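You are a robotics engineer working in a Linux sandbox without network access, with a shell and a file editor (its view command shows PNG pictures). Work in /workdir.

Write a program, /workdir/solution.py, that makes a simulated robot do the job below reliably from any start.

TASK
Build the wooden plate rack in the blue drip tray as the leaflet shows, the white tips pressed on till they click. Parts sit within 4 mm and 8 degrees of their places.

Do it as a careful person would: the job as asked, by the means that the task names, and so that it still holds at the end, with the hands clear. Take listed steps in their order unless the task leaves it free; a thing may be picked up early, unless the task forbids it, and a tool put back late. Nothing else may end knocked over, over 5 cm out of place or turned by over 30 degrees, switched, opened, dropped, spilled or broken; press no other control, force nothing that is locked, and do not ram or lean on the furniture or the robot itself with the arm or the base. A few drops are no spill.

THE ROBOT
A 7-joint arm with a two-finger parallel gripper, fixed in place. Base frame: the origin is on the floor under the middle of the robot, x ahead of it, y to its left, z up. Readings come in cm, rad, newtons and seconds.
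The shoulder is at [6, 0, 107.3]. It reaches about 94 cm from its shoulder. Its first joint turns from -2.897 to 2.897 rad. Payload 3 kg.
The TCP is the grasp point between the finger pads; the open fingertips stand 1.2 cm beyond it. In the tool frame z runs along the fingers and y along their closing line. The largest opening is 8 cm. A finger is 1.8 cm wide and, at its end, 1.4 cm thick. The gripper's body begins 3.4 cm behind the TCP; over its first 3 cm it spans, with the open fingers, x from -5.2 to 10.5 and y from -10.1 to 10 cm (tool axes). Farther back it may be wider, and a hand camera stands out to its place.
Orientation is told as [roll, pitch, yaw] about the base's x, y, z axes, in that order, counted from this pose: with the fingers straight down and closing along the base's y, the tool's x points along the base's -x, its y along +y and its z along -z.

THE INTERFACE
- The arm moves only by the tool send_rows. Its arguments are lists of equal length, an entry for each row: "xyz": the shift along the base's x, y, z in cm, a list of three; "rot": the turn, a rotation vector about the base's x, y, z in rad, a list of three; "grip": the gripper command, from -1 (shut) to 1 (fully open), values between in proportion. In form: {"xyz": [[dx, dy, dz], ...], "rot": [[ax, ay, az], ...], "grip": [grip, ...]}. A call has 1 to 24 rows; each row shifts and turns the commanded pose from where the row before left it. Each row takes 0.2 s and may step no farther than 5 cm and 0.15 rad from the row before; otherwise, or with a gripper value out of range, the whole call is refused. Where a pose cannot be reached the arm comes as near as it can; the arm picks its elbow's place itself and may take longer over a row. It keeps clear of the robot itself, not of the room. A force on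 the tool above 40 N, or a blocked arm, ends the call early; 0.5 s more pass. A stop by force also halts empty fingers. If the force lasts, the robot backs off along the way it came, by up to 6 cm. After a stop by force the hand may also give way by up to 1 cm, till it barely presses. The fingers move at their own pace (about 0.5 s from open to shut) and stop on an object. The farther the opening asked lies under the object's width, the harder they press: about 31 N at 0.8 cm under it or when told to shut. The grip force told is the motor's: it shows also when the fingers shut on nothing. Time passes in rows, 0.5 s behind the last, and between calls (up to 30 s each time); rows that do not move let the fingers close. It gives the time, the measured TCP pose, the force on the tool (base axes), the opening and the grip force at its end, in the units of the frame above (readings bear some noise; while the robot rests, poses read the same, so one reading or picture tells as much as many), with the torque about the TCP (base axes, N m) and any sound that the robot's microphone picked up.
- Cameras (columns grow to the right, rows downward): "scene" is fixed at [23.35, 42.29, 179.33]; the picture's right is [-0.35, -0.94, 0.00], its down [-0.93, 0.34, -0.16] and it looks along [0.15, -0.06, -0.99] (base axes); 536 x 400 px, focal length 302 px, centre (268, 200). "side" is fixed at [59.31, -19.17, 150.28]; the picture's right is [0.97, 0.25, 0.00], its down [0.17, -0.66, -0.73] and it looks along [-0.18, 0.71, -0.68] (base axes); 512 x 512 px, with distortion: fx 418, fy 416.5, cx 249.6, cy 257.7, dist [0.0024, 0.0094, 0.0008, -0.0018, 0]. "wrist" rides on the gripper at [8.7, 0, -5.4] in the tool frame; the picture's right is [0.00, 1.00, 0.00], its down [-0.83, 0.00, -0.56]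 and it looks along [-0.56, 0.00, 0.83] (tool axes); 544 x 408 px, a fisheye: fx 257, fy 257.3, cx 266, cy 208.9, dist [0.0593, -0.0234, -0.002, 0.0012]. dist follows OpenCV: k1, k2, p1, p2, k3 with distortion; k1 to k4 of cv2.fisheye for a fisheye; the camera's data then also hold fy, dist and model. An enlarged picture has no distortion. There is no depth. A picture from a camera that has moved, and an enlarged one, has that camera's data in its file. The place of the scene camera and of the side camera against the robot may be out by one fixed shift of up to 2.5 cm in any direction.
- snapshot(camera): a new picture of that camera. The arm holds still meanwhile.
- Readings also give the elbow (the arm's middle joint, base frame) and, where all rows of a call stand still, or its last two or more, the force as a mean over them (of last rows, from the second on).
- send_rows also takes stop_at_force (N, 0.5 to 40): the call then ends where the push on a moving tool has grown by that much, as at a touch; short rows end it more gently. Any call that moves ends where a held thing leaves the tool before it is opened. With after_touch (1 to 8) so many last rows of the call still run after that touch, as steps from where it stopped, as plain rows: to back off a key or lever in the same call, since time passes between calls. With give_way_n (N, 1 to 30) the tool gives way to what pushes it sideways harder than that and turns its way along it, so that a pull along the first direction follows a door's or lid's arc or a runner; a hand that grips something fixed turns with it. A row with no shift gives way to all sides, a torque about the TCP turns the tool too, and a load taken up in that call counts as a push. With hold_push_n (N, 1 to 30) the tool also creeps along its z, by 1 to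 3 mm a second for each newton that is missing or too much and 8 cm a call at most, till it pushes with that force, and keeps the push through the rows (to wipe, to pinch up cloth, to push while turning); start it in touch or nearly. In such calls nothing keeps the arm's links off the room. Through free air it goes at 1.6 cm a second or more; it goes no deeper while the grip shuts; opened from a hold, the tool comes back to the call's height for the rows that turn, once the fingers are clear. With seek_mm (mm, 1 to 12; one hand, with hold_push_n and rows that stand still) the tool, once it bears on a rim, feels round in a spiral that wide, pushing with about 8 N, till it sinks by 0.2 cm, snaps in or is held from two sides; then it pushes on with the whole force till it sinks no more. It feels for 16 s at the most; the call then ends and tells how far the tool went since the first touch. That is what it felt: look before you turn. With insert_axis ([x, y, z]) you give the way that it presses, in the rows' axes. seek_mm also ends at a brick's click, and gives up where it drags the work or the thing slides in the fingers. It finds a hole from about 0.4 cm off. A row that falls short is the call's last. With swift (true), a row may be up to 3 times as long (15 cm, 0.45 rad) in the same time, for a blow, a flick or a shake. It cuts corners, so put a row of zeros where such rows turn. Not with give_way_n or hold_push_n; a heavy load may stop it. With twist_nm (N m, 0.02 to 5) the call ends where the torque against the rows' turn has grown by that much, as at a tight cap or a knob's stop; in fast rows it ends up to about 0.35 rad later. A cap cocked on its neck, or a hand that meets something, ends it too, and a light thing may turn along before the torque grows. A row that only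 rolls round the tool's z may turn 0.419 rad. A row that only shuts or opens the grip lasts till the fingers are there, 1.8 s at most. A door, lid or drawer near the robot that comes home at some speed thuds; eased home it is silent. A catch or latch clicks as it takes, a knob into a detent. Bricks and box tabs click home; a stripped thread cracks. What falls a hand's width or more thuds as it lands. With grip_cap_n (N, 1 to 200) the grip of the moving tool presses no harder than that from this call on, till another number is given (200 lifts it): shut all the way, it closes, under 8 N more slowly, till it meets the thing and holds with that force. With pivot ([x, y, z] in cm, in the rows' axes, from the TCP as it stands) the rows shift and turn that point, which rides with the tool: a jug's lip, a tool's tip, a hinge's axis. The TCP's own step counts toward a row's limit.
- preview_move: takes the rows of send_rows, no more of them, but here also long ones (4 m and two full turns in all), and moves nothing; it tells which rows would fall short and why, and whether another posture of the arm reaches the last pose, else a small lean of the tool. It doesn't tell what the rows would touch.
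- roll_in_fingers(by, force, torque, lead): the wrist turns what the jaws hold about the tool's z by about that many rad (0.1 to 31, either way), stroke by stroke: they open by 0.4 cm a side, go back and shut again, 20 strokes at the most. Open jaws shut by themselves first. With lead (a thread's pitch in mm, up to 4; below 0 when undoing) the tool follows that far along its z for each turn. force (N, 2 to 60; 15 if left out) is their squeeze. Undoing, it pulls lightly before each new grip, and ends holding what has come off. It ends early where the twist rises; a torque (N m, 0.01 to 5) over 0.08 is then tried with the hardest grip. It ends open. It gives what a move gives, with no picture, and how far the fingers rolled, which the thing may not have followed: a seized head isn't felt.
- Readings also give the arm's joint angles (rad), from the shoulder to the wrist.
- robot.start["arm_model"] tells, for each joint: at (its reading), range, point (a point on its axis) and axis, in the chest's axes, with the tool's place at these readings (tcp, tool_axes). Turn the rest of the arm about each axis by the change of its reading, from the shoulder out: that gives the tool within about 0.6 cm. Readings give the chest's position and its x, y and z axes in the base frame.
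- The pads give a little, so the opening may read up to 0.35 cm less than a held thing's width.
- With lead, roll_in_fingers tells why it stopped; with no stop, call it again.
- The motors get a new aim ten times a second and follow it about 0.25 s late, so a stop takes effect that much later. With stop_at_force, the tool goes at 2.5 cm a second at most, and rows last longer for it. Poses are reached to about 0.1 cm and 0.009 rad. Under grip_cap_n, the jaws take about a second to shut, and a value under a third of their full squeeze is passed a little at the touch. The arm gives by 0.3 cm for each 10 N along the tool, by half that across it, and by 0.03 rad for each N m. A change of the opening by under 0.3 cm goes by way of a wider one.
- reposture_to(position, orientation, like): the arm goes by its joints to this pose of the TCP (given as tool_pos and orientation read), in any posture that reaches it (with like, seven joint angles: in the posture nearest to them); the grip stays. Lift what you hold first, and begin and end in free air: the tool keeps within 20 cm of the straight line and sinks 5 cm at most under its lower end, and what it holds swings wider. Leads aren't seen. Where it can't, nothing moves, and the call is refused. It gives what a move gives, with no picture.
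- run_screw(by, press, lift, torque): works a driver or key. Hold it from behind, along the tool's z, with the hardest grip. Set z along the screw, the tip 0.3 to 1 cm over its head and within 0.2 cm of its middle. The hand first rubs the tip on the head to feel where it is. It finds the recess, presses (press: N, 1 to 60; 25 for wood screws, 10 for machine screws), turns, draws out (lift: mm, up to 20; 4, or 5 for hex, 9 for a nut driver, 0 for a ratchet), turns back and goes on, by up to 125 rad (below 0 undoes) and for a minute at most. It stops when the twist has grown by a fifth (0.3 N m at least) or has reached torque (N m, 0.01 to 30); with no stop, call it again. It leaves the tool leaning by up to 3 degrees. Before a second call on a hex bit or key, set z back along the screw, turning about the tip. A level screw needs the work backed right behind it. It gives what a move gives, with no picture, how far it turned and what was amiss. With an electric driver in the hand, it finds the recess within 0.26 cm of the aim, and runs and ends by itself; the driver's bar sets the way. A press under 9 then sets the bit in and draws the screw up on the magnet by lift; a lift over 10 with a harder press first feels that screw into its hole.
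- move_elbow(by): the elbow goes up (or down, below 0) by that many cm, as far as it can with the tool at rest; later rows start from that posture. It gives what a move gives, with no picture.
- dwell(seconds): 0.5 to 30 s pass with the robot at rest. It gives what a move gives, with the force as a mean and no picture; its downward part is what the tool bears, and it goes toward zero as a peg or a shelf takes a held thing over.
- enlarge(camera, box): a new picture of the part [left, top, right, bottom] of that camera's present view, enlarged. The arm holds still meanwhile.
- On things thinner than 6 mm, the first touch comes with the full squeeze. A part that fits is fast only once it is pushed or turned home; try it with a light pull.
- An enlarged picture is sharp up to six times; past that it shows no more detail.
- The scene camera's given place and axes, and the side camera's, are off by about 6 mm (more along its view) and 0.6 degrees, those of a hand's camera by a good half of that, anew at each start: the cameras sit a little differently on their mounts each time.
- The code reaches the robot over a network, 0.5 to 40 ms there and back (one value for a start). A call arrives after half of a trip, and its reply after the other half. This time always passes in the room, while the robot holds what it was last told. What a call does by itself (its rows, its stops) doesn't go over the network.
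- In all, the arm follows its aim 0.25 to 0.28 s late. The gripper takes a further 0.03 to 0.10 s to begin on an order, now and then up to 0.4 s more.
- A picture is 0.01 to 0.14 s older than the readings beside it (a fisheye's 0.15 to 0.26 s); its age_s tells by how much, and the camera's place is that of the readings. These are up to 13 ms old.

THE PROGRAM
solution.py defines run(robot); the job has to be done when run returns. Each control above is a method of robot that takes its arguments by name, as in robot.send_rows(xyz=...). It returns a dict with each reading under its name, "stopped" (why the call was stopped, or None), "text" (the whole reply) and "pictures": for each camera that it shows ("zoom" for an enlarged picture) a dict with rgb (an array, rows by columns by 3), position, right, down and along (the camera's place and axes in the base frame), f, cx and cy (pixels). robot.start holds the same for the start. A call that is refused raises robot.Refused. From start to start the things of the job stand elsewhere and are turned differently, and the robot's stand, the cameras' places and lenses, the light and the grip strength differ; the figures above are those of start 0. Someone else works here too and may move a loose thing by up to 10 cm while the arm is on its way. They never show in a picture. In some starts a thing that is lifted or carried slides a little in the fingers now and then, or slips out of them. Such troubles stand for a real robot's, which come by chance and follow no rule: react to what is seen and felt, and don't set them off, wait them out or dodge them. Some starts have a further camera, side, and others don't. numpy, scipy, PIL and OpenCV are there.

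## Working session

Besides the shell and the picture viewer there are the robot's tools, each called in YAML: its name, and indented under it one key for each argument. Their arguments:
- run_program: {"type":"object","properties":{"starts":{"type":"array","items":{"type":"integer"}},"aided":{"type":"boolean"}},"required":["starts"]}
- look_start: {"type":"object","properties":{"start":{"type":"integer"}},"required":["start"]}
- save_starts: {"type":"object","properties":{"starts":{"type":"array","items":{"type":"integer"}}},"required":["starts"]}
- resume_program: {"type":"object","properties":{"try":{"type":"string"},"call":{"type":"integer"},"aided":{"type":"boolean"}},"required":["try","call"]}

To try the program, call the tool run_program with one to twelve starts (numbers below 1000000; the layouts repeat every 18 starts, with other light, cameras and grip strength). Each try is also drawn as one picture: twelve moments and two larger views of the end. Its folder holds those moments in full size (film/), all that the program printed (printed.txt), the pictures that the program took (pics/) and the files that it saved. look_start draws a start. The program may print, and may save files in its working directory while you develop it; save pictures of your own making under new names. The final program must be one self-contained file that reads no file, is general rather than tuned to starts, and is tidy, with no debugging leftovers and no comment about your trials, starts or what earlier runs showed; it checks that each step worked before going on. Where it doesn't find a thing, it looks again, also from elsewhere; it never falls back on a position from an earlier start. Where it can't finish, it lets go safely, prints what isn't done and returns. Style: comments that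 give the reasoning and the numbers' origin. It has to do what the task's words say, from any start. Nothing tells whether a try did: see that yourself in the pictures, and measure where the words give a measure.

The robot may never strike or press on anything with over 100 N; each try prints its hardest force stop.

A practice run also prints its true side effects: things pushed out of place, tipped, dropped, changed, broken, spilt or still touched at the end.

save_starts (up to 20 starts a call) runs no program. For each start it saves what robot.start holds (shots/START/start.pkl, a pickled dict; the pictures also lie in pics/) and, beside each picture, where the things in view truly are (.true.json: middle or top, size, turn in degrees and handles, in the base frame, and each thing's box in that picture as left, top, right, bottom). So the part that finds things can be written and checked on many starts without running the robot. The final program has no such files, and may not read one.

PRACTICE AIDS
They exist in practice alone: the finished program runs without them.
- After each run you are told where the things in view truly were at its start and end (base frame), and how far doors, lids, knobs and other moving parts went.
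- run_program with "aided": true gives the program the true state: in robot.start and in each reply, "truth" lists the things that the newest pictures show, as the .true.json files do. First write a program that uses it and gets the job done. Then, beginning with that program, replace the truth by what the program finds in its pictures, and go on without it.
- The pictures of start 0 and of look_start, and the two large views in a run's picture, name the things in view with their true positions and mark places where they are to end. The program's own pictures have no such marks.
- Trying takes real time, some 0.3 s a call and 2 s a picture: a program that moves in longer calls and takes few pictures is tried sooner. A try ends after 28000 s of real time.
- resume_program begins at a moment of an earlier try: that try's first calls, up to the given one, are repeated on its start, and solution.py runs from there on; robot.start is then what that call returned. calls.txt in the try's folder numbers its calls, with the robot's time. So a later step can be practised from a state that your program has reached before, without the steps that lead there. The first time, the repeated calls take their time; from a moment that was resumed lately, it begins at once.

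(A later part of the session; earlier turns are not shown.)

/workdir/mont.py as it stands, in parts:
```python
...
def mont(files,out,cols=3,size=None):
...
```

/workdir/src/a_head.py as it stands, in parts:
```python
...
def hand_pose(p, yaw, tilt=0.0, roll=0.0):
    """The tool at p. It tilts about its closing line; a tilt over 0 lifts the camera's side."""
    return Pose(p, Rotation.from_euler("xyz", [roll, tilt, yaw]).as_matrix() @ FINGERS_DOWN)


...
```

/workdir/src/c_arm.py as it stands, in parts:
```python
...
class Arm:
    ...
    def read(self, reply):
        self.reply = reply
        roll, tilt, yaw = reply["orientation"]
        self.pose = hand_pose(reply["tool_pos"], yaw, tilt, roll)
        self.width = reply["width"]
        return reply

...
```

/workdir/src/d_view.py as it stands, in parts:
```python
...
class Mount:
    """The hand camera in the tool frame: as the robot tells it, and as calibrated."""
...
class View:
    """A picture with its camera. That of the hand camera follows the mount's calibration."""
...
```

```bash
cd /workdir && cat src/c_arm.py src/d_view.py t1.py
```

```text
# ---------------------------------------------------------------------------------------------
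# The arm

class Arm:
    """Absolute moves on top of the robot's relative rows."""

    def __init__(self, robot):
        self.robot = robot
        self.read(robot.start)
        self.opening = self.width
        model = robot.start["arm_model"]
        points = np.array(model["point"], float)
        self.shoulder = points[0] + robot.start["chest position"]
        self.span = np.linalg.norm(points[3] - points[1]) + np.linalg.norm(points[5] - points[3])
        wrist = (points[5] - model["tcp"]) @ np.array(model["tool_axes"]).T
        self.wrist_back, self.wrist_aside = -wrist[2], np.hypot(wrist[0], wrist[1])
        # The last joint reads (bearing from the shoulder - yaw). The margin of 0.3 is for the
        # swing of the elbow, which the arm picks by itself.
        low, high = model["range"][6]
        self.yaw_range = (-high + 0.3, -low - 0.3)

    def read(self, reply):
        self.reply = reply
        roll, tilt, yaw = reply["orientation"]
        self.pose = hand_pose(reply["tool_pos"], yaw, tilt, roll)
        self.width = reply["width"]
        return reply

    def bearing(self, p):
        return np.arctan2(p[1] - self.shoulder[1], p[0] - self.shoulder[0])

    def radius(self, p):
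        return np.hypot(*(p - self.shoulder)[:2])

    def outward(self, p):
        return unit((p - self.shoulder) * (1, 1, 0))

    def twist(self, pose):
        """The hand's yaw against its bearing, counted within the last joint's range."""
        middle = np.mean(self.yaw_range)
        return middle + wrap(hand_angles(pose)[0] - self.bearing(pose.p) - middle)

    def slack(self, pose):
        """How far the arm is from full stretch at this pose; below 0 it is out of reach."""
        q = pose.p - self.wrist_back * pose.R[:, 2] - self.shoulder
        along = q @ pose.R[:, 2]
        across = np.sqrt(max(q @ q - along ** 2, 0))
        return self.span - np.hypot(along, across - self.wrist_aside)

    def reaches(self, pose, slack=0.8):
        return self.slack(pose) >= slack and self.yaw_range[0] <= self.twist(pose) <= self.yaw_range[1]

    def send(self, rows, **options):
        """Runs rows of (shift, turn), 24 to a call. True unless the robot stopped early."""
        grip = float(np.clip(self.opening / 4 - 1, -1, 1))
        for first in range(0, len(rows), 24):
            part = rows[first:first + 24]
            self.read(self.robot.send_rows(xyz=[[float(v) for v in r[0]] for r in part],
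                                           rot=[[float(v) for v in r[1]] for r in part],
                                           grip=[grip] * len(part), **options))
            if self.reply["stopped"]:
                return False
        return True

    def route(self, a, b, step=3.5):
        """Poses from a to b on a straight line; the yaw goes the way that the last joint allows."""
        angles = [hand_angles(a), hand_angles(b)]
        bearing = self.bearing(a.p)
        angles[0][0] = bearing + self.twist(a)
        angles[1][0] = bearing + wrap(self.bearing(b.p) - bearing) + self.twist(b)
        turn = angles[1] - angles[0]
        n = int(max(np.ceil(np.linalg.norm(b.p - a.p) / step), np.ceil(np.abs(turn).sum() / 0.145), 1))
        return [hand_pose(a.p + (b.p - a.p) * k / n, *(angles[0] + turn * k / n)) for k in range(1, n + 1)]

    def move(self, *goals, step=3.5, rest=0, **options):
        """Goes through the goals, then rests for so many rows."""
        poses = [self.pose]
        for goal in goals:
            poses += self.route(poses[-1], goal, step)
        rows = [(b.p - a.p, rotvec(b.R @ a.R.T)) for a, b in zip(poses, poses[1:])]
        return self.send(rows + [(np.zeros(3), np.zeros(3))] * rest, **options)

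    def trim(self, goal, within=0.04):
        """Takes out what the joints' friction leaves of a move (about 0.1 cm and 0.01 rad)."""
        for _ in range(4):
            miss, turn = goal.p - self.pose.p, rotvec(goal.R @ self.pose.R.T)
            if np.linalg.norm(miss[:2]) <= within and abs(miss[2]) <= 0.1 and np.linalg.norm(turn) <= 0.007:
                break
            if not self.move(goal, rest=1):
                return False
        return True

    def grip(self, opening):
        self.opening = opening
        return self.send([(np.zeros(3), np.zeros(3))] * 2)


# ---------------------------------------------------------------------------------------------
# Pictures

def colours(rgb):
    """Brightness, redness and yellowness as log ratios: light and colour cast only shift them."""
    r, g, b = np.moveaxis(np.log(np.asarray(rgb, np.float32) + 8), -1, 0)
    return np.stack([(r + g + b) / 3, r - g, g - b], -1)


def camera_pose(picture):
    axes = np.stack([picture["right"], picture["down"], picture["along"]], 1)
    return Pose(picture["position"], Rotation.from_matrix(axes).as_matrix())


class Mount:
    """The hand camera in the tool frame: as the robot tells it, and as calibrated."""

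    def __init__(self, tool, picture):
        self.told = self.true = tool.inv() * camera_pose(picture)


class View:
    """A picture with its camera. That of the hand camera follows the mount's calibration."""

    def __init__(self, picture, mount=None, tcp=None, opening=0.0):
        self.picture, self.mount, self.opening = picture, mount, opening
        self.colours = cv2.GaussianBlur(colours(picture["rgb"]), (0, 0), 0.8)
        self.fixed = camera_pose(picture)
        if mount:
            # The camera's axes are told ten times more finely than the tool's orientation.
            self.tool = Pose(tcp, self.fixed.R @ mount.told.R.T)

    @property
    def camera(self):
        return self.tool * self.mount.true if self.mount else self.fixed

    def project(self, points, camera=None):
        return to_pixels(self.picture, (camera or self.camera).local(points))

    def shows(self, points):
        """Which points lie in the picture and not behind the hand."""
        height, width = self.colours.shape[:2]
        local = self.camera.local(points)
        u, v = to_pixels(self.picture, local).T
        seen = (u > 3) & (u < width - 4) & (v > 3) & (v < height - 4)
        seen &= local[:, 2] > 0.5 * np.linalg.norm(local, axis=1)  # the fisheye ends at 60 degrees
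        if self.mount:
            fingers, body = hand_solids(self.opening)
            points = self.tool.local(points)
            for solid in fingers + body[:1]:
                seen &= ~blocked(self.mount.true.p, points, solid, 0.0)
        return seen

    def sample(self, pixels):
        pixels = pixels.astype(np.float32)
        return cv2.remap(self.colours, pixels[..., 0], pixels[..., 1], cv2.INTER_CUBIC,
                         borderMode=cv2.BORDER_REPLICATE)


def to_pixels(picture, local):
    x, y, z = np.moveaxis(local, -1, 0)
    if picture.get("model") == "fisheye":
        r = np.hypot(x, y) + 1e-9
        a = np.arctan2(r, z)
        scale = a * (1 + sum(k * a ** (2 * i + 2) for i, k in enumerate(picture["dist"]))) / r
    else:
        scale = 1 / np.maximum(z, 1e-3)
    return np.stack([picture["cx"] - 0.5 + picture["f"] * x * scale,
                     picture["cy"] - 0.5 + picture.get("fy", picture["f"]) * y * scale], -1)


class Chart:
    """A level grid on which pictures are laid out as if seen from straight above."""

    def __init__(self, frame, half_x, half_y, cell):
        self.frame, self.cell = frame, cell
        self.xs, self.ys = np.arange(-half_x, half_x, cell), np.arange(-half_y, half_y, cell)

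    def points(self, height):
        x, y = np.meshgrid(self.xs, self.ys)
        return self.frame(np.stack([x, y, 0 * x + height], -1))

    def lay(self, views, height):
        """The colours at this height over the frame, and where any view shows them."""
        points = self.points(height)
        total, weights = 0.0, 1e-12
        for view in views:
            rays = view.camera.p - points
            # Near and steep views count far more: they are sharper, and less is hidden in them.
            weight = (rays[..., 2] / (rays ** 2).sum(-1)) ** 4 * 1e6
            weight = weight * view.shows(points.reshape(-1, 3)).reshape(weight.shape)
            total = total + view.sample(view.project(points)) * weight[..., None]
            weights = weights + weight
        return (total / weights[..., None]).astype(np.float32), weights > 1e-9

    def pose_at(self, column, row, yaw=0.0):
        return self.frame * flat(self.xs[0] + column * self.cell, self.ys[0] + row * self.cell, 0, yaw)


def rough_tray(view, frame, half):
    """The tray as the blue patch that is most like its rectangle: (likeness, pose) or None.

    The patch is laid out at the frame's height; its size there then tells the true height.
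    """
    chart = Chart(frame, half, half, 0.4)
    image, seen = chart.lay([view], 1.0)
    blue = ((image[..., 1] + image[..., 2] < -0.38) & seen).astype(np.uint8)
    blue = cv2.morphologyEx(blue, cv2.MORPH_OPEN, np.ones((2, 2), np.uint8))
    best = None
    for outline in cv2.findContours(blue, cv2.RETR_EXTERNAL, cv2.CHAIN_APPROX_SIMPLE)[0]:
        (column, row), sides, angle = cv2.minAreaRect(outline)
        long, short = max(sides) * chart.cell, min(sides) * chart.cell
        if short < 9:
            continue
        scale = np.sqrt(30.6 * 20.6 / (long * short))
        filled = cv2.contourArea(outline) / (sides[0] * sides[1])
        likeness = filled - abs(np.log(long / short / (30.6 / 20.6))) - abs(np.log(scale))
        if best is None or likeness > best[0]:
            pose = chart.pose_at(column - 0.5, row - 0.5, np.radians(angle + 90 * (sides[0] < sides[1])))
            eye = view.camera.p
            best = likeness, pose, Pose(eye + (pose.p + UP - eye) * scale - UP, pose.R)
    return best


import pickle,time
def run(robot):
    t0=time.time()
    arm=Arm(robot); mount=Mount(arm.pose,robot.start['pictures']['wrist']); log=[]
    def snap():
        pic=robot.snapshot(camera='wrist')['pictures']['wrist']; log.append((pic,arm.pose.p,arm.width)); return View(pic,mount,arm.pose.p,arm.width)
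    def zoom(v,pts):
        uv=v.project(pts); lo=np.clip(uv.min(0),0,[534,398]); hi=np.clip(uv.max(0),10,[544,408])
        pic=robot.enlarge(camera='wrist',box=[int(x) for x in (*lo,*hi)])['pictures']['zoom']; log.append((pic,arm.pose.p,arm.width))
    P=robot.start['pictures']
    views=[View(P['wrist'],mount,arm.pose.p,arm.width),View(P['scene'])]
    f=[rough_tray(v,flat(*arm.shoulder[:2],arm.shoulder[2]-33),110) for v in views]
    print([(round(x[0],2),x[1].p.round(1),x[2].p.round(1)) if x else None for x in f])
    tray=max([x for x in f if x],key=lambda x:x[0])[1]
    def station(target,h,tilt,twist=0.0,maxr=68):
        yaw=arm.bearing(target)+twist
        pose=hand_pose((0,0,0),yaw,tilt); cam=pose*mount.true
        eye=target-cam.R[:,2]*h/-cam.R[2,2]
        pose=pose.shifted(eye-cam.p)
        while arm.slack(pose)<2: pose=pose.shifted(-arm.outward(pose.p))
        return pose
    assert arm.move(station(tray.p,42,0.3),rest=3)
    v=snap(); l,_,tray=rough_tray(v,tray,45); 
    if tray.R[:,1]@arm.outward(tray.p)<0: tray=tray*flat(0,0,0,np.pi)
    print(l,tray.p,np.degrees(tray.yaw),time.time()-t0)
    for x in (-28,28):
        assert arm.move(station(tray((x,-4,0)),38,0.3),rest=3); v=snap()
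    c=tray((0,-14,1))
    for twist,tilt in ((-1.5,0.45),(0,0.0),(1.5,0.45),(3.0,0.1)):
        assert arm.move(station(c,30,tilt,twist),rest=3); v=snap()
        zoom(v,tray([(x,y,1) for x in(-16,16) for y in(-26,-4)]))
    print(time.time()-t0)
    pickle.dump((log,robot.start['pictures']['wrist'],robot.start['tool_pos'],robot.start['orientation']),open('log.pkl','wb'))
```

View /workdir/start0/pics/000_scene.png

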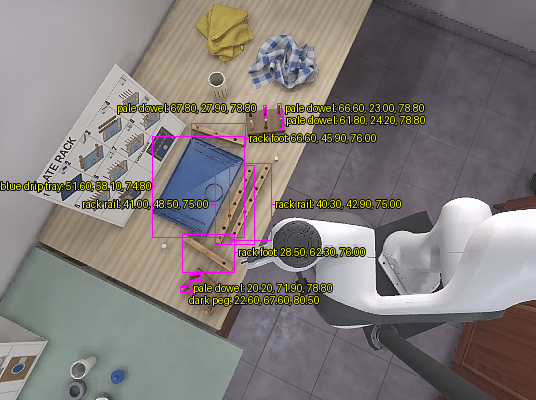

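View /workdir/start0/pics/000_side.png

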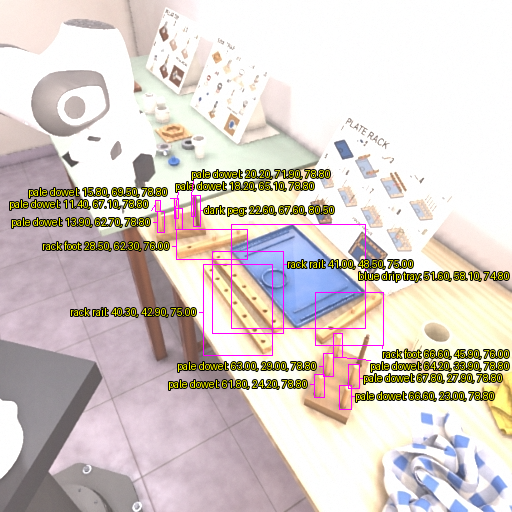

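```bash
cd /workdir && cat ba0.py g2.py g3.py g4.py g5.py mont.py ov.py; ls pics runs shots/0 shots/0/pics; cat shots/0/pics/*scene.true.json | head -60
```

```text
import pickle,cv2,numpy as np
from scipy.optimize import least_squares
from scipy.spatial.transform import Rotation as Rot
from scipy.ndimage import map_coordinates
L=pickle.load(open('runs/005_start0/log.pkl','rb'))
class V:
    def __init__(s,r,p):
        s.p=p; s.C=np.stack([p['right'],p['down'],p['along']],1); u,_,vt=np.linalg.svd(s.C); s.C=u@vt
        s.o=p['position']; s.f=cv2.GaussianBlur(np.log(p['rgb'].astype(np.float32)+12),(0,0),0.8); s.r=r
    def proj(s,P,m):
        C=s.C@Rot.from_rotvec(m[3:6]).as_matrix(); o=s.o+s.C@m[:3]
        q=(P-o)@C; p=s.p; f=p['f']*(1+m[6])
        return np.stack([p['cx']+f*q[...,0]/q[...,2],p['cy']+f*q[...,1]/q[...,2]],-1)
def line(a,b,n):
    a,b=np.array(a,float),np.array(b,float); t=(np.arange(n)+.5)/n
    return a+t[:,None]*(b-a),np.tile((b-a)/np.linalg.norm(b-a),(n,1))
def circle(c,r,n):
    t=np.arange(n)*2*np.pi/n; e=np.stack([np.cos(t),np.sin(t),0*t],1)
    return np.array(c)+r*e,np.stack([-e[:,1],e[:,0],0*t],1)
def cat(l): return np.vstack([a for a,b in l]),np.vstack([b for a,b in l])
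def place(PT,x):
    R=Rot.from_rotvec([0,0,x[3]]).as_matrix(); return PT[0]@R.T+x[:3],PT[1]@R.T
def search(v,m,P,T,reach):
    uv=v.proj(P,m); t=v.proj(P+0.01*T,m)-uv; t/=np.linalg.norm(t,axis=1,keepdims=True); n=np.stack([-t[:,1],t[:,0]],1)
    s=np.arange(-reach-1,reach+1.01,0.5)
    q=(uv[:,None]+s[None,:,None]*n[:,None]).astype(np.float32)
    I=cv2.remap(v.f,q[...,0],q[...,1],cv2.INTER_CUBIC)
    g=np.linalg.norm(I[:,2:]-I[:,:-2],axis=2); s=s[1:-1]
    k=g[:,1:-1].argmax(1)+1; i=np.arange(len(k)); a,b,c=g[i,k-1],g[i,k],g[i,k+1]
    ok=(b>=a)&(b>=c)&(b>0.03)&(q.min((1,2))>2)&(q.max((1,2))<541)
    d=s[k]+0.25*(a-c)/np.minimum(a-2*b+c,-1e-6)
    return uv+d[:,None]*n,n,ok
if __name__=='__main__':
  Z=[V(r,p) for r,p in L if 'model' not in p]
  def rail(d):
    l,w,r1,r2,ch,h1,h2,h3=d
    return cat([line([-l,-w,0],[l,-w,0],40),line([l,w,0],[-l,w,0],40),line([l,-w,0],[l,w,0],8),line([-l,w,0],[-l,-w,0],8)]+[circle([x,0,-ch],r1,16) for x in(-h2,-h1,0,h1,h2)]+[circle([x,0,-ch],r2,16) for x in(-h3,h3)])
  x=np.r_[np.zeros(7),40.3,42.9,76,np.radians(-45.5),41,48.5,76,np.radians(-43),14.3,1.1,.53,.47,.12,4.5,9,12.5]
  def model(x): return cat([place(rail(x[15:]),x[7:11]),place(rail(x[15:]),x[11:15])])
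  for reach in (8,6,4,3,2,2):
    P,T=model(x); obs=[search(v,x[:7],P,T,reach) for v in Z[:8]]
    def res(x):
        P,T=model(x)
        return np.concatenate([((v.proj(P,x[:7])-q)*n).sum(1)[ok] for v,(q,n,ok) in zip(Z,obs)]+[(x[15:]-x0[15:])*(1000 if reach>4 else .1),[x[6]*1e2]])
    x0=x.copy(); r=least_squares(res,x,loss='cauchy',f_scale=reach/6,x_scale='jac'); x=r.x
    print(reach,np.median(abs(r.fun)).round(3),x[:7].round(4),x[7:15].round(3),x[15:].round(3))
  np.save('m0.npy',x[:7])
  # per view shift
  for v,(q,n,ok) in zip(Z,obs):
    def res(y):
        xx=x.copy(); xx[7:10]+=y; xx[11:14]+=y; P,T=model(xx); return ((v.proj(P,x[:7])-q)*n).sum(1)[ok]
    r=least_squares(res,np.zeros(3),loss='cauchy',f_scale=.3); print(r.x.round(3),np.median(abs(r.fun)).round(3))
import ba0
from ba0 import *
from mont import mont
def rail(d=(14.3,1.1,.51,.445,.13,4.5,9,12.5)):
    l,w,r1,r2,ch,h1,h2,h3=d
    return cat([line([-l,-w,0],[l,-w,0],40),line([l,w,0],[-l,w,0],40),line([l,-w,0],[l,w,0],8),line([-l,w,0],[-l,-w,0],8)]+[circle([x,0,-ch],r1,16) for x in(-h2,-h1,0,h1,h2)]+[circle([x,0,-ch],r2,16) for x in(-h3,h3)])
def calib(Z,rails,shift=0.0):
    for v in Z: v.p=dict(v.p,cx=v.p['cx']-shift,cy=v.p['cy']-shift)
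    x=np.r_[np.zeros(7),rails]
    def model(x): return cat([place(rail(),x[7:11]),place(rail(),x[11:15])])
    for reach in (10,8,6,4,3,2,2):
        P,T=model(x); obs=[search(v,x[:7],P,T,reach) for v in Z]
        def res(x):
            P,T=model(x)
            return np.concatenate([((v.proj(P,x[:7])-q)*n).sum(1)[ok] for v,(q,n,ok) in zip(Z,obs)]+[[x[6]*1e5]])
        r=least_squares(res,x,loss='cauchy',f_scale=reach/6,x_scale='jac'); x=r.x
    print(shift,np.median(abs(r.fun)).round(3),x[:6].round(4),x[7:15].round(3))
    return x
L10=pickle.load(open('runs/008_start10/log.pkl','rb'))
if __name__=='__main__':
  for sh in (-.5,0,0.5,1):
    calib([V(r,p) for r,p in L if 'model' not in p][:8],[40.3,42.9,76,np.radians(-45.5),41,48.5,76,np.radians(-43)],sh)
    calib([V(r,p) for r,p in L10 if 'model' not in p][:5],[38,38.8,76,np.radians(-42),40.7,45.1,76,np.radians(-48)],sh)
from g2 import *
Z=[V(r,p) for r,p in L10 if 'model' not in p]
x=calib(Z[:5],[38,38.8,76,np.radians(-42),40.7,45.1,76,np.radians(-48)],0); m=x[:7]; z0=x[9]-2
def ray(v,u,w,m):
    C=v.C@Rot.from_rotvec(m[3:6]).as_matrix(); o=v.o+v.C@m[:3]
    d=C@np.array([(u-v.p['cx'])/v.p['f'],(w-v.p['cy'])/v.p['f'],1]); return o,d/np.linalg.norm(d)
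def tri(obs,m,s=544/420):
    A=np.zeros((3,3));b=np.zeros(3)
    for v,u,w in obs:
        o,d=ray(v,u*s,w*s,m); M=np.eye(3)-np.outer(d,d); A+=M;b+=M@o
    return np.linalg.solve(A,b)
def onz(v,u,w,z,m,s=544/420):
    o,d=ray(v,u*s,w*s,m); return o+d*(z-o[2])/d[2]
def fitc(Zs,m,fn,x,reaches=(8,5,3,2,2)):
    x=np.array(x,float)
    for reach in reaches:
        obs=[search(v,m,*fn(x,v),reach) for v in Zs]; x0=x.copy()
        r=least_squares(lambda x:np.concatenate([((v.proj(fn(x,v)[0],m)-q)*n).sum(1)[ok] for v,(q,n,ok) in zip(Zs,obs)]+[(x-x0)*.1]),x,loss='cauchy',f_scale=reach/6); x=r.x
    return x
def draw(v,m,P):
    im=np.ascontiguousarray(v.p['rgb'][:,:,::-1]).copy()
    for u,w in v.proj(P,m): cv2.circle(im,(int(round(u*16)),int(round(w*16))),12,(0,0,255),-1,cv2.LINE_AA,4)
    return im
def arc(v,c,r,near,n=24,span=1.4):
    a=np.arctan2(*(v.o-c)[1::-1])+(0 if near else np.pi); t=a+np.linspace(-span,span,n); e=np.stack([np.cos(t),np.sin(t),0*t],1)
    return np.array(c)+r*e,np.stack([-e[:,1],e[:,0],0*t],1)
def sides(v,c,r,z0,z1,n=12):
    d=(v.o-c)[:2]; a=np.arctan2(d[1],d[0]); h=np.arccos(r/np.linalg.norm(d)) if np.linalg.norm(d)>r else 0
    return cat([line([c[0]+r*np.cos(a+s*h),c[1]+r*np.sin(a+s*h),z0],[c[0]+r*np.cos(a+s*h),c[1]+r*np.sin(a+s*h),z1],n) for s in(1,-1)])
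if __name__=='__main__':
  print('leaflet corners')
  A=tri([(Z[5],600-420,508-420),(Z[6],890-840,509-420)],m); print(A, onz(Z[6],890-840,509-420,z0,m), onz(Z[6],1143-840,487-420,z0,m))
  B=tri([(Z[5],581-420,703-420),(Z[6],896-840,703-420)],m); print(B,B-A)
  c=tri([(Z[10],968-840,1163-840),(Z[11],1434-1260,1015-840),(Z[12],238,1626-1260)],m); print('cup',c-[0,0,z0])
  def cup(x,v): return cat([circle(x[:3],x[3],40),circle(x[:3],x[4],40),arc(v,np.r_[x[:2],x[5]],x[6],True),sides(v,x[:3],x[7],z0+1,z0+6)])
  x=fitc(Z[10:13],m,cup,np.r_[c,2.7,2.4,z0,2.5,2.7]); print('cup',x[:2],x[2]-z0,x[3:5],x[5]-z0,x[6:])
  ims=[draw(v,m,cup(x,v)[0]) for v in Z[10:13]]
  c=tri([(Z[7],1336-1260,723-420),(Z[8],141,910-840),(Z[9],681-420,1237-840)],m); print('tip',c-[0,0,z0])
  def tip(x,v): return cat([circle(x[:3],x[3],30),arc(v,np.r_[x[:2],x[4]],x[5],False),arc(v,np.r_[x[:2],x[6]],x[5],True),sides(v,x[:3],x[5],z0+.2,z0+1.3)])
  x=fitc(Z[7:10],m,tip,np.r_[c,.5,c[2]-.3,.85,z0]); print('tip',x[:2],x[2]-z0,x[3],x[4]-z0,x[5],x[6]-z0)
  ims+=[draw(v,m,tip(x,v)[0]) for v in Z[7:10]]
  mont(ims,'pics/m.png',3)
  print('peg',tri([(Z[10],1211-840,1251-840),(Z[12],386,1492-1260)],m)-[0,0,z0], tri([(Z[10],1166-840,1064-840),(Z[12],324,1375-1260)],m)-[0,0,z0])
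  print('dowel',tri([(Z[10],1212-840,1048-840),(Z[11],1586-1260,1221-840),(Z[12],177,1376-1260)],m)-[0,0,z0])
from g3 import *
Z=[V(r,p) for r,p in L if 'model' not in p]
x=calib(Z[:8],[40.3,42.9,76,np.radians(-45.5),41,48.5,76,np.radians(-43)],0); m=x[:7]; z0=x[9]-2
def loc(x,p): return place((np.array([p],float),np.zeros((1,3))),x)[0][0]
def foot(x,v):
    l,w,h,yh,rh,y1,y2,rp,hp=x[3:]
    X=np.r_[x[:2],z0+h,x[2]]
    top=place(cat([line([-w,-l,0],[w,-l,0],8),line([w,l,0],[-w,l,0],8),line([w,-l,0],[w,l,0],30),line([-w,l,0],[-w,-l,0],30),circle([0,yh,-.13],rh,20)]),X)
    o=[top]
    for y in (y1,y2):
        c=loc(X,[0,y,0]); o+=[sides(v,c,rp,c[2]+.3,c[2]+hp-.3,6),arc(v,c+[0,0,hp-.1],rp,False,12)]
    return cat(o)
ims=[]
for idx,x0 in (((12,13,10),(28.5,62.3,np.radians(-52))),((14,15),(66.6,45.9,np.radians(-38)))):
    x=fitc([Z[i] for i in idx],m,foot,np.r_[x0,9.85,1,2.4,-6.3,.51,.6,7.8,.4,1.6],(10,6,4,3,2,2)); print(x.round(3))
    ims+=[draw(Z[i],m,foot(x,Z[i])[0]) for i in idx[:2]]
def block(x,v):
    l,w,h,rd,hd,hs,hp,rs,rh=x[3:12]
    X=np.r_[x[:2],z0+h,x[2]]
    o=[place(cat([line([-w,-l,0],[w,-l,0],20),line([w,l,0],[-w,l,0],20),line([w,-l,0],[w,l,0],30),line([-w,l,0],[-w,-l,0],30)]),X)]
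    for i in(-1,1):
      for j in(-1,0,1):
        c=loc(X,[2.5*i,5*j,0]); o+=[arc(v,c,rh,True,10)]
        if (i,j)==(1,1): o+=[sides(v,c,rd,c[2]+.5,z0+hs,10),sides(v,c,rs,z0+hs+.3,z0+hp-.1,4),arc(v,np.r_[c[:2],z0+hp-.08],rs,False,12)]
        else: o+=[sides(v,c,rd,c[2]+.5,z0+hd-.3,10),arc(v,np.r_[c[:2],z0+hd-.12],rd,False,12)]
    return cat(o)
for idx,x0 in (((16,17),(17.0,67.3,np.radians(-61))),((18,19),(65.4,28.45,np.radians(-14)))):
    x=fitc([Z[i] for i in idx],m,block,np.r_[x0,6.8,4.1,2.8,.5,9.1,11.5,12.4,.35,.63],(10,6,4,3,2,2)); print(x.round(3))
    ims+=[draw(Z[i],m,block(x,Z[i])[0]) for i in idx[:2]]
mont(ims,'pics/m.png',3)
def tray(x,v):
    l,w,h,yr,ro,hr,ri=x[3:]
    X=np.r_[x[:2],z0,x[2]]
    return place(cat([line([-l+1,-w,h],[l-1,-w,h],30),line([l-1,w,h],[-l+1,w,h],30),line([l,-w+1,h],[l,w-1,h],20),line([-l,w-1,h],[-l,-w+1,h],20),circle([0,yr,hr],ro,40)]),X)
x=fitc([Z[i] for i in (0,1,2,3,4,5,8,9,10,11)],m,tray,[51.6,58.1,np.radians(-45),15.3,10.3,1.5,-5.7,3.3,1,2.9],(6,4,3,2,2)); print(x.round(3))
from g3 import *
ims=[]
for LL,n,rails,t0,idx in ((L,8,[40.3,42.9,76,np.radians(-45.5),41,48.5,76,np.radians(-43)],(51.6,58.1,np.radians(-45)),(0,1,2,3,4,5,6,7,8,9,10,11,13,14,15)),(L10,5,[38,38.8,76,np.radians(-42),40.7,45.1,76,np.radians(-48)],(54.2,56.4,np.radians(-51)),range(7))):
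  Z=[V(r,p) for r,p in LL if 'model' not in p]
  x=calib(Z[:n],rails,0); m=x[:7]; z0=x[9]-2
  Z=[Z[i] for i in idx]; F=[v.f for v in Z]
  for v in Z: v.f=np.repeat((v.f[...,2]-v.f[...,0])[...,None],3,2)*.3
  def tray(x,v):
    l,w,h,db,hb=x[3:]
    X=np.r_[x[:2],z0,x[2]]; o=(v.o-[t0[0],t0[1],0])@Rot.from_rotvec([0,0,t0[2]]).as_matrix(); E=[]
    for s in(1,-1):
        a,z=(l,h) if s*o[0]<15.3 else (l-db,hb); E.append(line([s*a,-9,z],[s*a,9,z],20))
        a,z=(w,h) if s*o[1]<10.3 else (w-db,hb); E.append(line([-14,s*a,z],[14,s*a,z],30))
    return place(cat(E),X)
  x=fitc(Z,m,tray,[*t0,15.3,10.3,1.5,0,0],(6,4,3,2,2)); print(x.round(3))
  X=np.r_[x[:2],z0,x[2]]
  def ortho(v,zz,off,w,h,s):
    A,B=np.meshgrid((np.arange(int(w*s))-w*s/2)/s+off[0],-(np.arange(int(h*s))-h*s/2)/s+off[1])
    P=place((np.stack([A,B,0*A+zz],-1),np.zeros((1,3))),X)[0]
    uv=v.proj(P,m).astype(np.float32)
    o=cv2.convertScaleAbs(cv2.remap(v.p['rgb'][:,:,::-1],uv[...,0],uv[...,1],cv2.INTER_CUBIC),alpha=1.6)
    for gx in np.arange(np.ceil(A.min()),A.max(),.5):
        for gy in np.arange(np.ceil(B.min()),B.max(),.5):
            cv2.circle(o,(int((gx-off[0])*s+w*s/2),int(-(gy-off[1])*s+h*s/2)),2 if gx%1==0 and gy%1==0 else 1,(0,0,255),-1)
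    return o
  if n==8:
    ims+=[ortho(Z[i],1.1,(0,-6),9,9,60) for i in (11,2,3)]+[ortho(Z[i],.7,(c,-6),9,9,60) for i,c in ((9,-12),(10,12),(13,12))]
mont(ims,'pics/m.png',3)
import sys,cv2,numpy as np
def mont(files,out,cols=3,size=None):
    ims=[cv2.imread(f) if isinstance(f,str) else f for f in files]
    if size: ims=[cv2.resize(i,None,fx=size/max(i.shape[:2]),fy=size/max(i.shape[:2]),interpolation=cv2.INTER_AREA) for i in ims]
    h=max(i.shape[0] for i in ims); w=max(i.shape[1] for i in ims)
    cols=min(cols,len(ims))
    rows=(len(ims)+cols-1)//cols
    o=np.zeros((rows*h,cols*w,3),np.uint8)
    for k,i in enumerate(ims):
        i=i.copy()
        if isinstance(files[k],str): cv2.putText(i,files[k].split('/')[-1][:-4],(4,14),0,0.5,(0,0,255),1)
        o[k//cols*h:k//cols*h+i.shape[0],k%cols*w:k%cols*w+i.shape[1]]=i
    cv2.imwrite(out,o)
if __name__=='__main__':
    mont(sys.argv[4:],sys.argv[1],int(sys.argv[2]),int(sys.argv[3]))
import pickle, json, numpy as np, cv2
ims=[]
for s in range(18):
    d=pickle.load(open(f'shots/{s}/start.pkl','rb'))
    print(s,d['tool_pos'],d['orientation'],d['joint angles'],d['chest position'],list(d['pictures']))
    p=d['pictures']['scene']; print('   scene',p['position'],p['along'],p['f'],p['rgb'].shape, p.get('dist'))
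    p=d['pictures']['wrist']; print('   wrist',p['position'],p['along'],p['f'],p['rgb'].shape, p.get('dist'),p['cx'],p['cy'])
    th={}
    for c in d['pictures']:
        for t in json.load(open(f'shots/{s}/pics/000_{c}.true.json'))['things']:
            th[(t['name'],tuple(t['centre']))]=t
    for k,t in sorted(th.items()):
        if 'pale' in t['name']: continue
        print('     ',t['name'],t['centre'],t['size'],t['yaw'])
    print('      pale',sum('pale' in k[0] for k in th), set(tuple(t['size']) for k,t in th.items() if 'pale' in k[0]))
    im=d['pictures']['scene']['rgb'][:,:,::-1].copy(); im=cv2.resize(im,(536,400)); cv2.putText(im,str(s),(5,25),0,1,(0,0,255),2); ims.append(im)
for k in range(3):
    cv2.imwrite(f'pics/ov{k}.png',np.vstack([np.hstack(ims[k*6+i*3:k*6+i*3+3]) for i in range(2)]))
pics:
m.png
m2.png
ov0.png
ov1.png
ov2.png

runs:
002_start0
003_start0
004_start0
005_start0
006_start0
007_start10
008_start10
009_start0
009_start1
009_start2
009_start3
009_start4
009_start5
009_start6
009_start7
009_start8

shots/0:
pics
start.pkl

shots/0/pics:
000_scene.json
000_scene.png
000_scene.true.json
000_side.json
000_side.png
000_side.true.json
000_wrist.json
000_wrist.png
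000_wrist.true.json
{"time_s": 0.0, "things": [{"name": "blue drip tray", "centre": [51.6, 58.1, 74.8], "size": [30.6, 20.6, 1.6], "yaw": -45.0, "tilt": 0, "foot_top_z": [74.0, 75.6], "box": [152, 136, 244, 237]}, {"name": "rack foot", "centre": [28.5, 62.3, 76.0], "size": [2.0, 19.7, 4.0], "yaw": -52.0, "tilt": 0, "foot_top_z": [74.0, 78.0], "box": [182, 234, 234, 272]}, {"name": "rack rail", "centre": [40.3, 42.9, 75.0], "size": [28.6, 2.2, 2.0], "yaw": -45.0, "tilt": 0, "foot_top_z": [74.0, 76.0], "box": [229, 163, 271, 240]}, {"name": "pale dowel", "centre": [11.4, 67.1, 78.8], "size": [1.0, 1.0, 8.5], "yaw": -61.0, "tilt": 0, "foot_top_z": [74.6, 83.1]}, {"name": "pale dowel", "centre": [13.9, 62.7, 78.8], "size": [1.0, 1.0, 8.5], "yaw": -61.0, "tilt": 0, "foot_top_z": [74.6, 83.1]}, {"name": "pale dowel", "centre": [15.8, 69.5, 78.8], "size": [1.0, 1.0, 8.5], "yaw": -61.0, "tilt": 0, "foot_top_z": [74.6, 83.1]}, {"name": "pale dowel", "centre": [18.2, 65.1, 78.8], "size": [1.0, 1.0, 8.5], "yaw": -61.0, "tilt": 0, "foot_top_z": [74.6, 83.1]}, {"name": "pale dowel", "centre": [20.2, 71.9, 78.8], "size": [1.0, 1.0, 8.5], "yaw": -61.0, "tilt": 0, "foot_top_z": [74.6, 83.1], "box": [180, 286, 189, 292]}, {"name": "dark peg", "centre": [22.6, 67.6, 80.5], "size": [1.0, 1.0, 11.8], "yaw": -61.0, "tilt": 0, "foot_top_z": [74.6, 86.4], "box": [189, 274, 200, 280]}, {"name": "rack foot", "centre": [66.6, 45.9, 76.0], "size": [2.0, 19.7, 4.0], "yaw": -38.0, "tilt": 0, "foot_top_z": [74.0, 78.0], "box": [191, 123, 245, 147]}, {"name": "rack rail", "centre": [41.0, 48.5, 75.0], "size": [28.6, 2.2, 2.0], "yaw": -43.0, "tilt": 0, "foot_top_z": [74.0, 76.0], "box": [215, 165, 254, 244]}, {"name": "pale dowel", "centre": [61.8, 24.2, 78.8], "size": [1.0, 1.0, 8.5], "yaw": -14.0, "tilt":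 0, "foot_top_z": [74.6, 83.1], "box": [279, 117, 282, 128]}, {"name": "pale dowel", "centre": [66.6, 23.0, 78.8], "size": [1.0, 1.0, 8.5], "yaw": -14.0, "tilt": 0, "foot_top_z": [74.6, 83.1], "box": [277, 103, 281, 114]}, {"name": "pale dowel", "centre": [63.0, 29.0, 78.8], "size": [1.0, 1.0, 8.5], "yaw": -14.0, "tilt": 0, "foot_top_z": [74.6, 83.1]}, {"name": "pale dowel", "centre": [67.8, 27.9, 78.8], "size": [1.0, 1.0, 8.5], "yaw": -14.0, "tilt": 0, "foot_top_z": [74.6, 83.1], "box": [263, 105, 266, 116]}, {"name": "pale dowel", "centre": [64.2, 33.9, 78.8], "size": [1.0, 1.0, 8.5], "yaw": -14.0, "tilt": 0, "foot_top_z": [74.6, 83.1]}]}
```

```bash
cd /workdir && ls runs/009_start0 runs/009_start0/pics; cat runs/009_start0/calls.txt | head -30; cat > lab.py <<'E'
import pickle,json,sys,glob,time
exec(''.join(open(f).read() for f in sorted(glob.glob('/workdir/src/*.py'))))
from mont import mont
def truth(s):
    th={}
    for f in glob.glob(f'/workdir/shots/{s%18}/pics/*.true.json'):
        for t in json.load(open(f))['things']: th[(t['name'],tuple(t['centre']))]=t
    return list(th.values())
def load(s,run='009'):
    log,w,p,o=pickle.load(open(glob.glob(f'/workdir/runs/{run}_start{s}/log.pkl')[0],'rb'))
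    m=Mount(hand_pose(p,o[2],o[1],o[0]),w)
    return m,[View(pic,m,tcp,width) for pic,tcp,width in log]
def bgr(v): return np.ascontiguousarray(v.picture['rgb'][:,:,::-1])
E
python3 -c "
from lab import *
ims=[]
for s in (0,3,6):
    m,V=load(s); ims+=[bgr(v) for v in V[:3]]
mont(ims,'pics/m.png',3)
"
```

```text
runs/009_start0:
calls.txt
film
film.png
log.pkl
pics
printed.txt
solution.py

runs/009_start0/pics:
000_scene.json
000_scene.png
000_side.json
000_side.png
000_wrist.json
000_wrist.png
002_wrist.json
002_wrist.png
005_wrist.json
005_wrist.png
007_wrist.json
007_wrist.png
010_wrist.json
010_wrist.png
011_zoom.json
011_zoom.png
013_wrist.json
013_wrist.png
014_zoom.json
014_zoom.png
017_wrist.json
017_wrist.png
018_zoom.json
018_zoom.png
020_wrist.json
020_wrist.png
021_zoom.json
021_zoom.png
1 3.6 s send_rows
2 3.6 s snapshot
3 6.4 s send_rows
4 6.5 s snapshot
5 10.6 s send_rows
6 10.6 s snapshot
7 13.6 s send_rows
8 13.6 s snapshot
9 13.6 s enlarge
10 17.6 s send_rows
11 17.6 s snapshot
12 17.6 s enlarge
13 21.5 s send_rows
14 21.5 s snapshot
15 21.6 s enlarge
16 25.3 s send_rows
17 25.3 s snapshot
18 25.4 s enlarge
```

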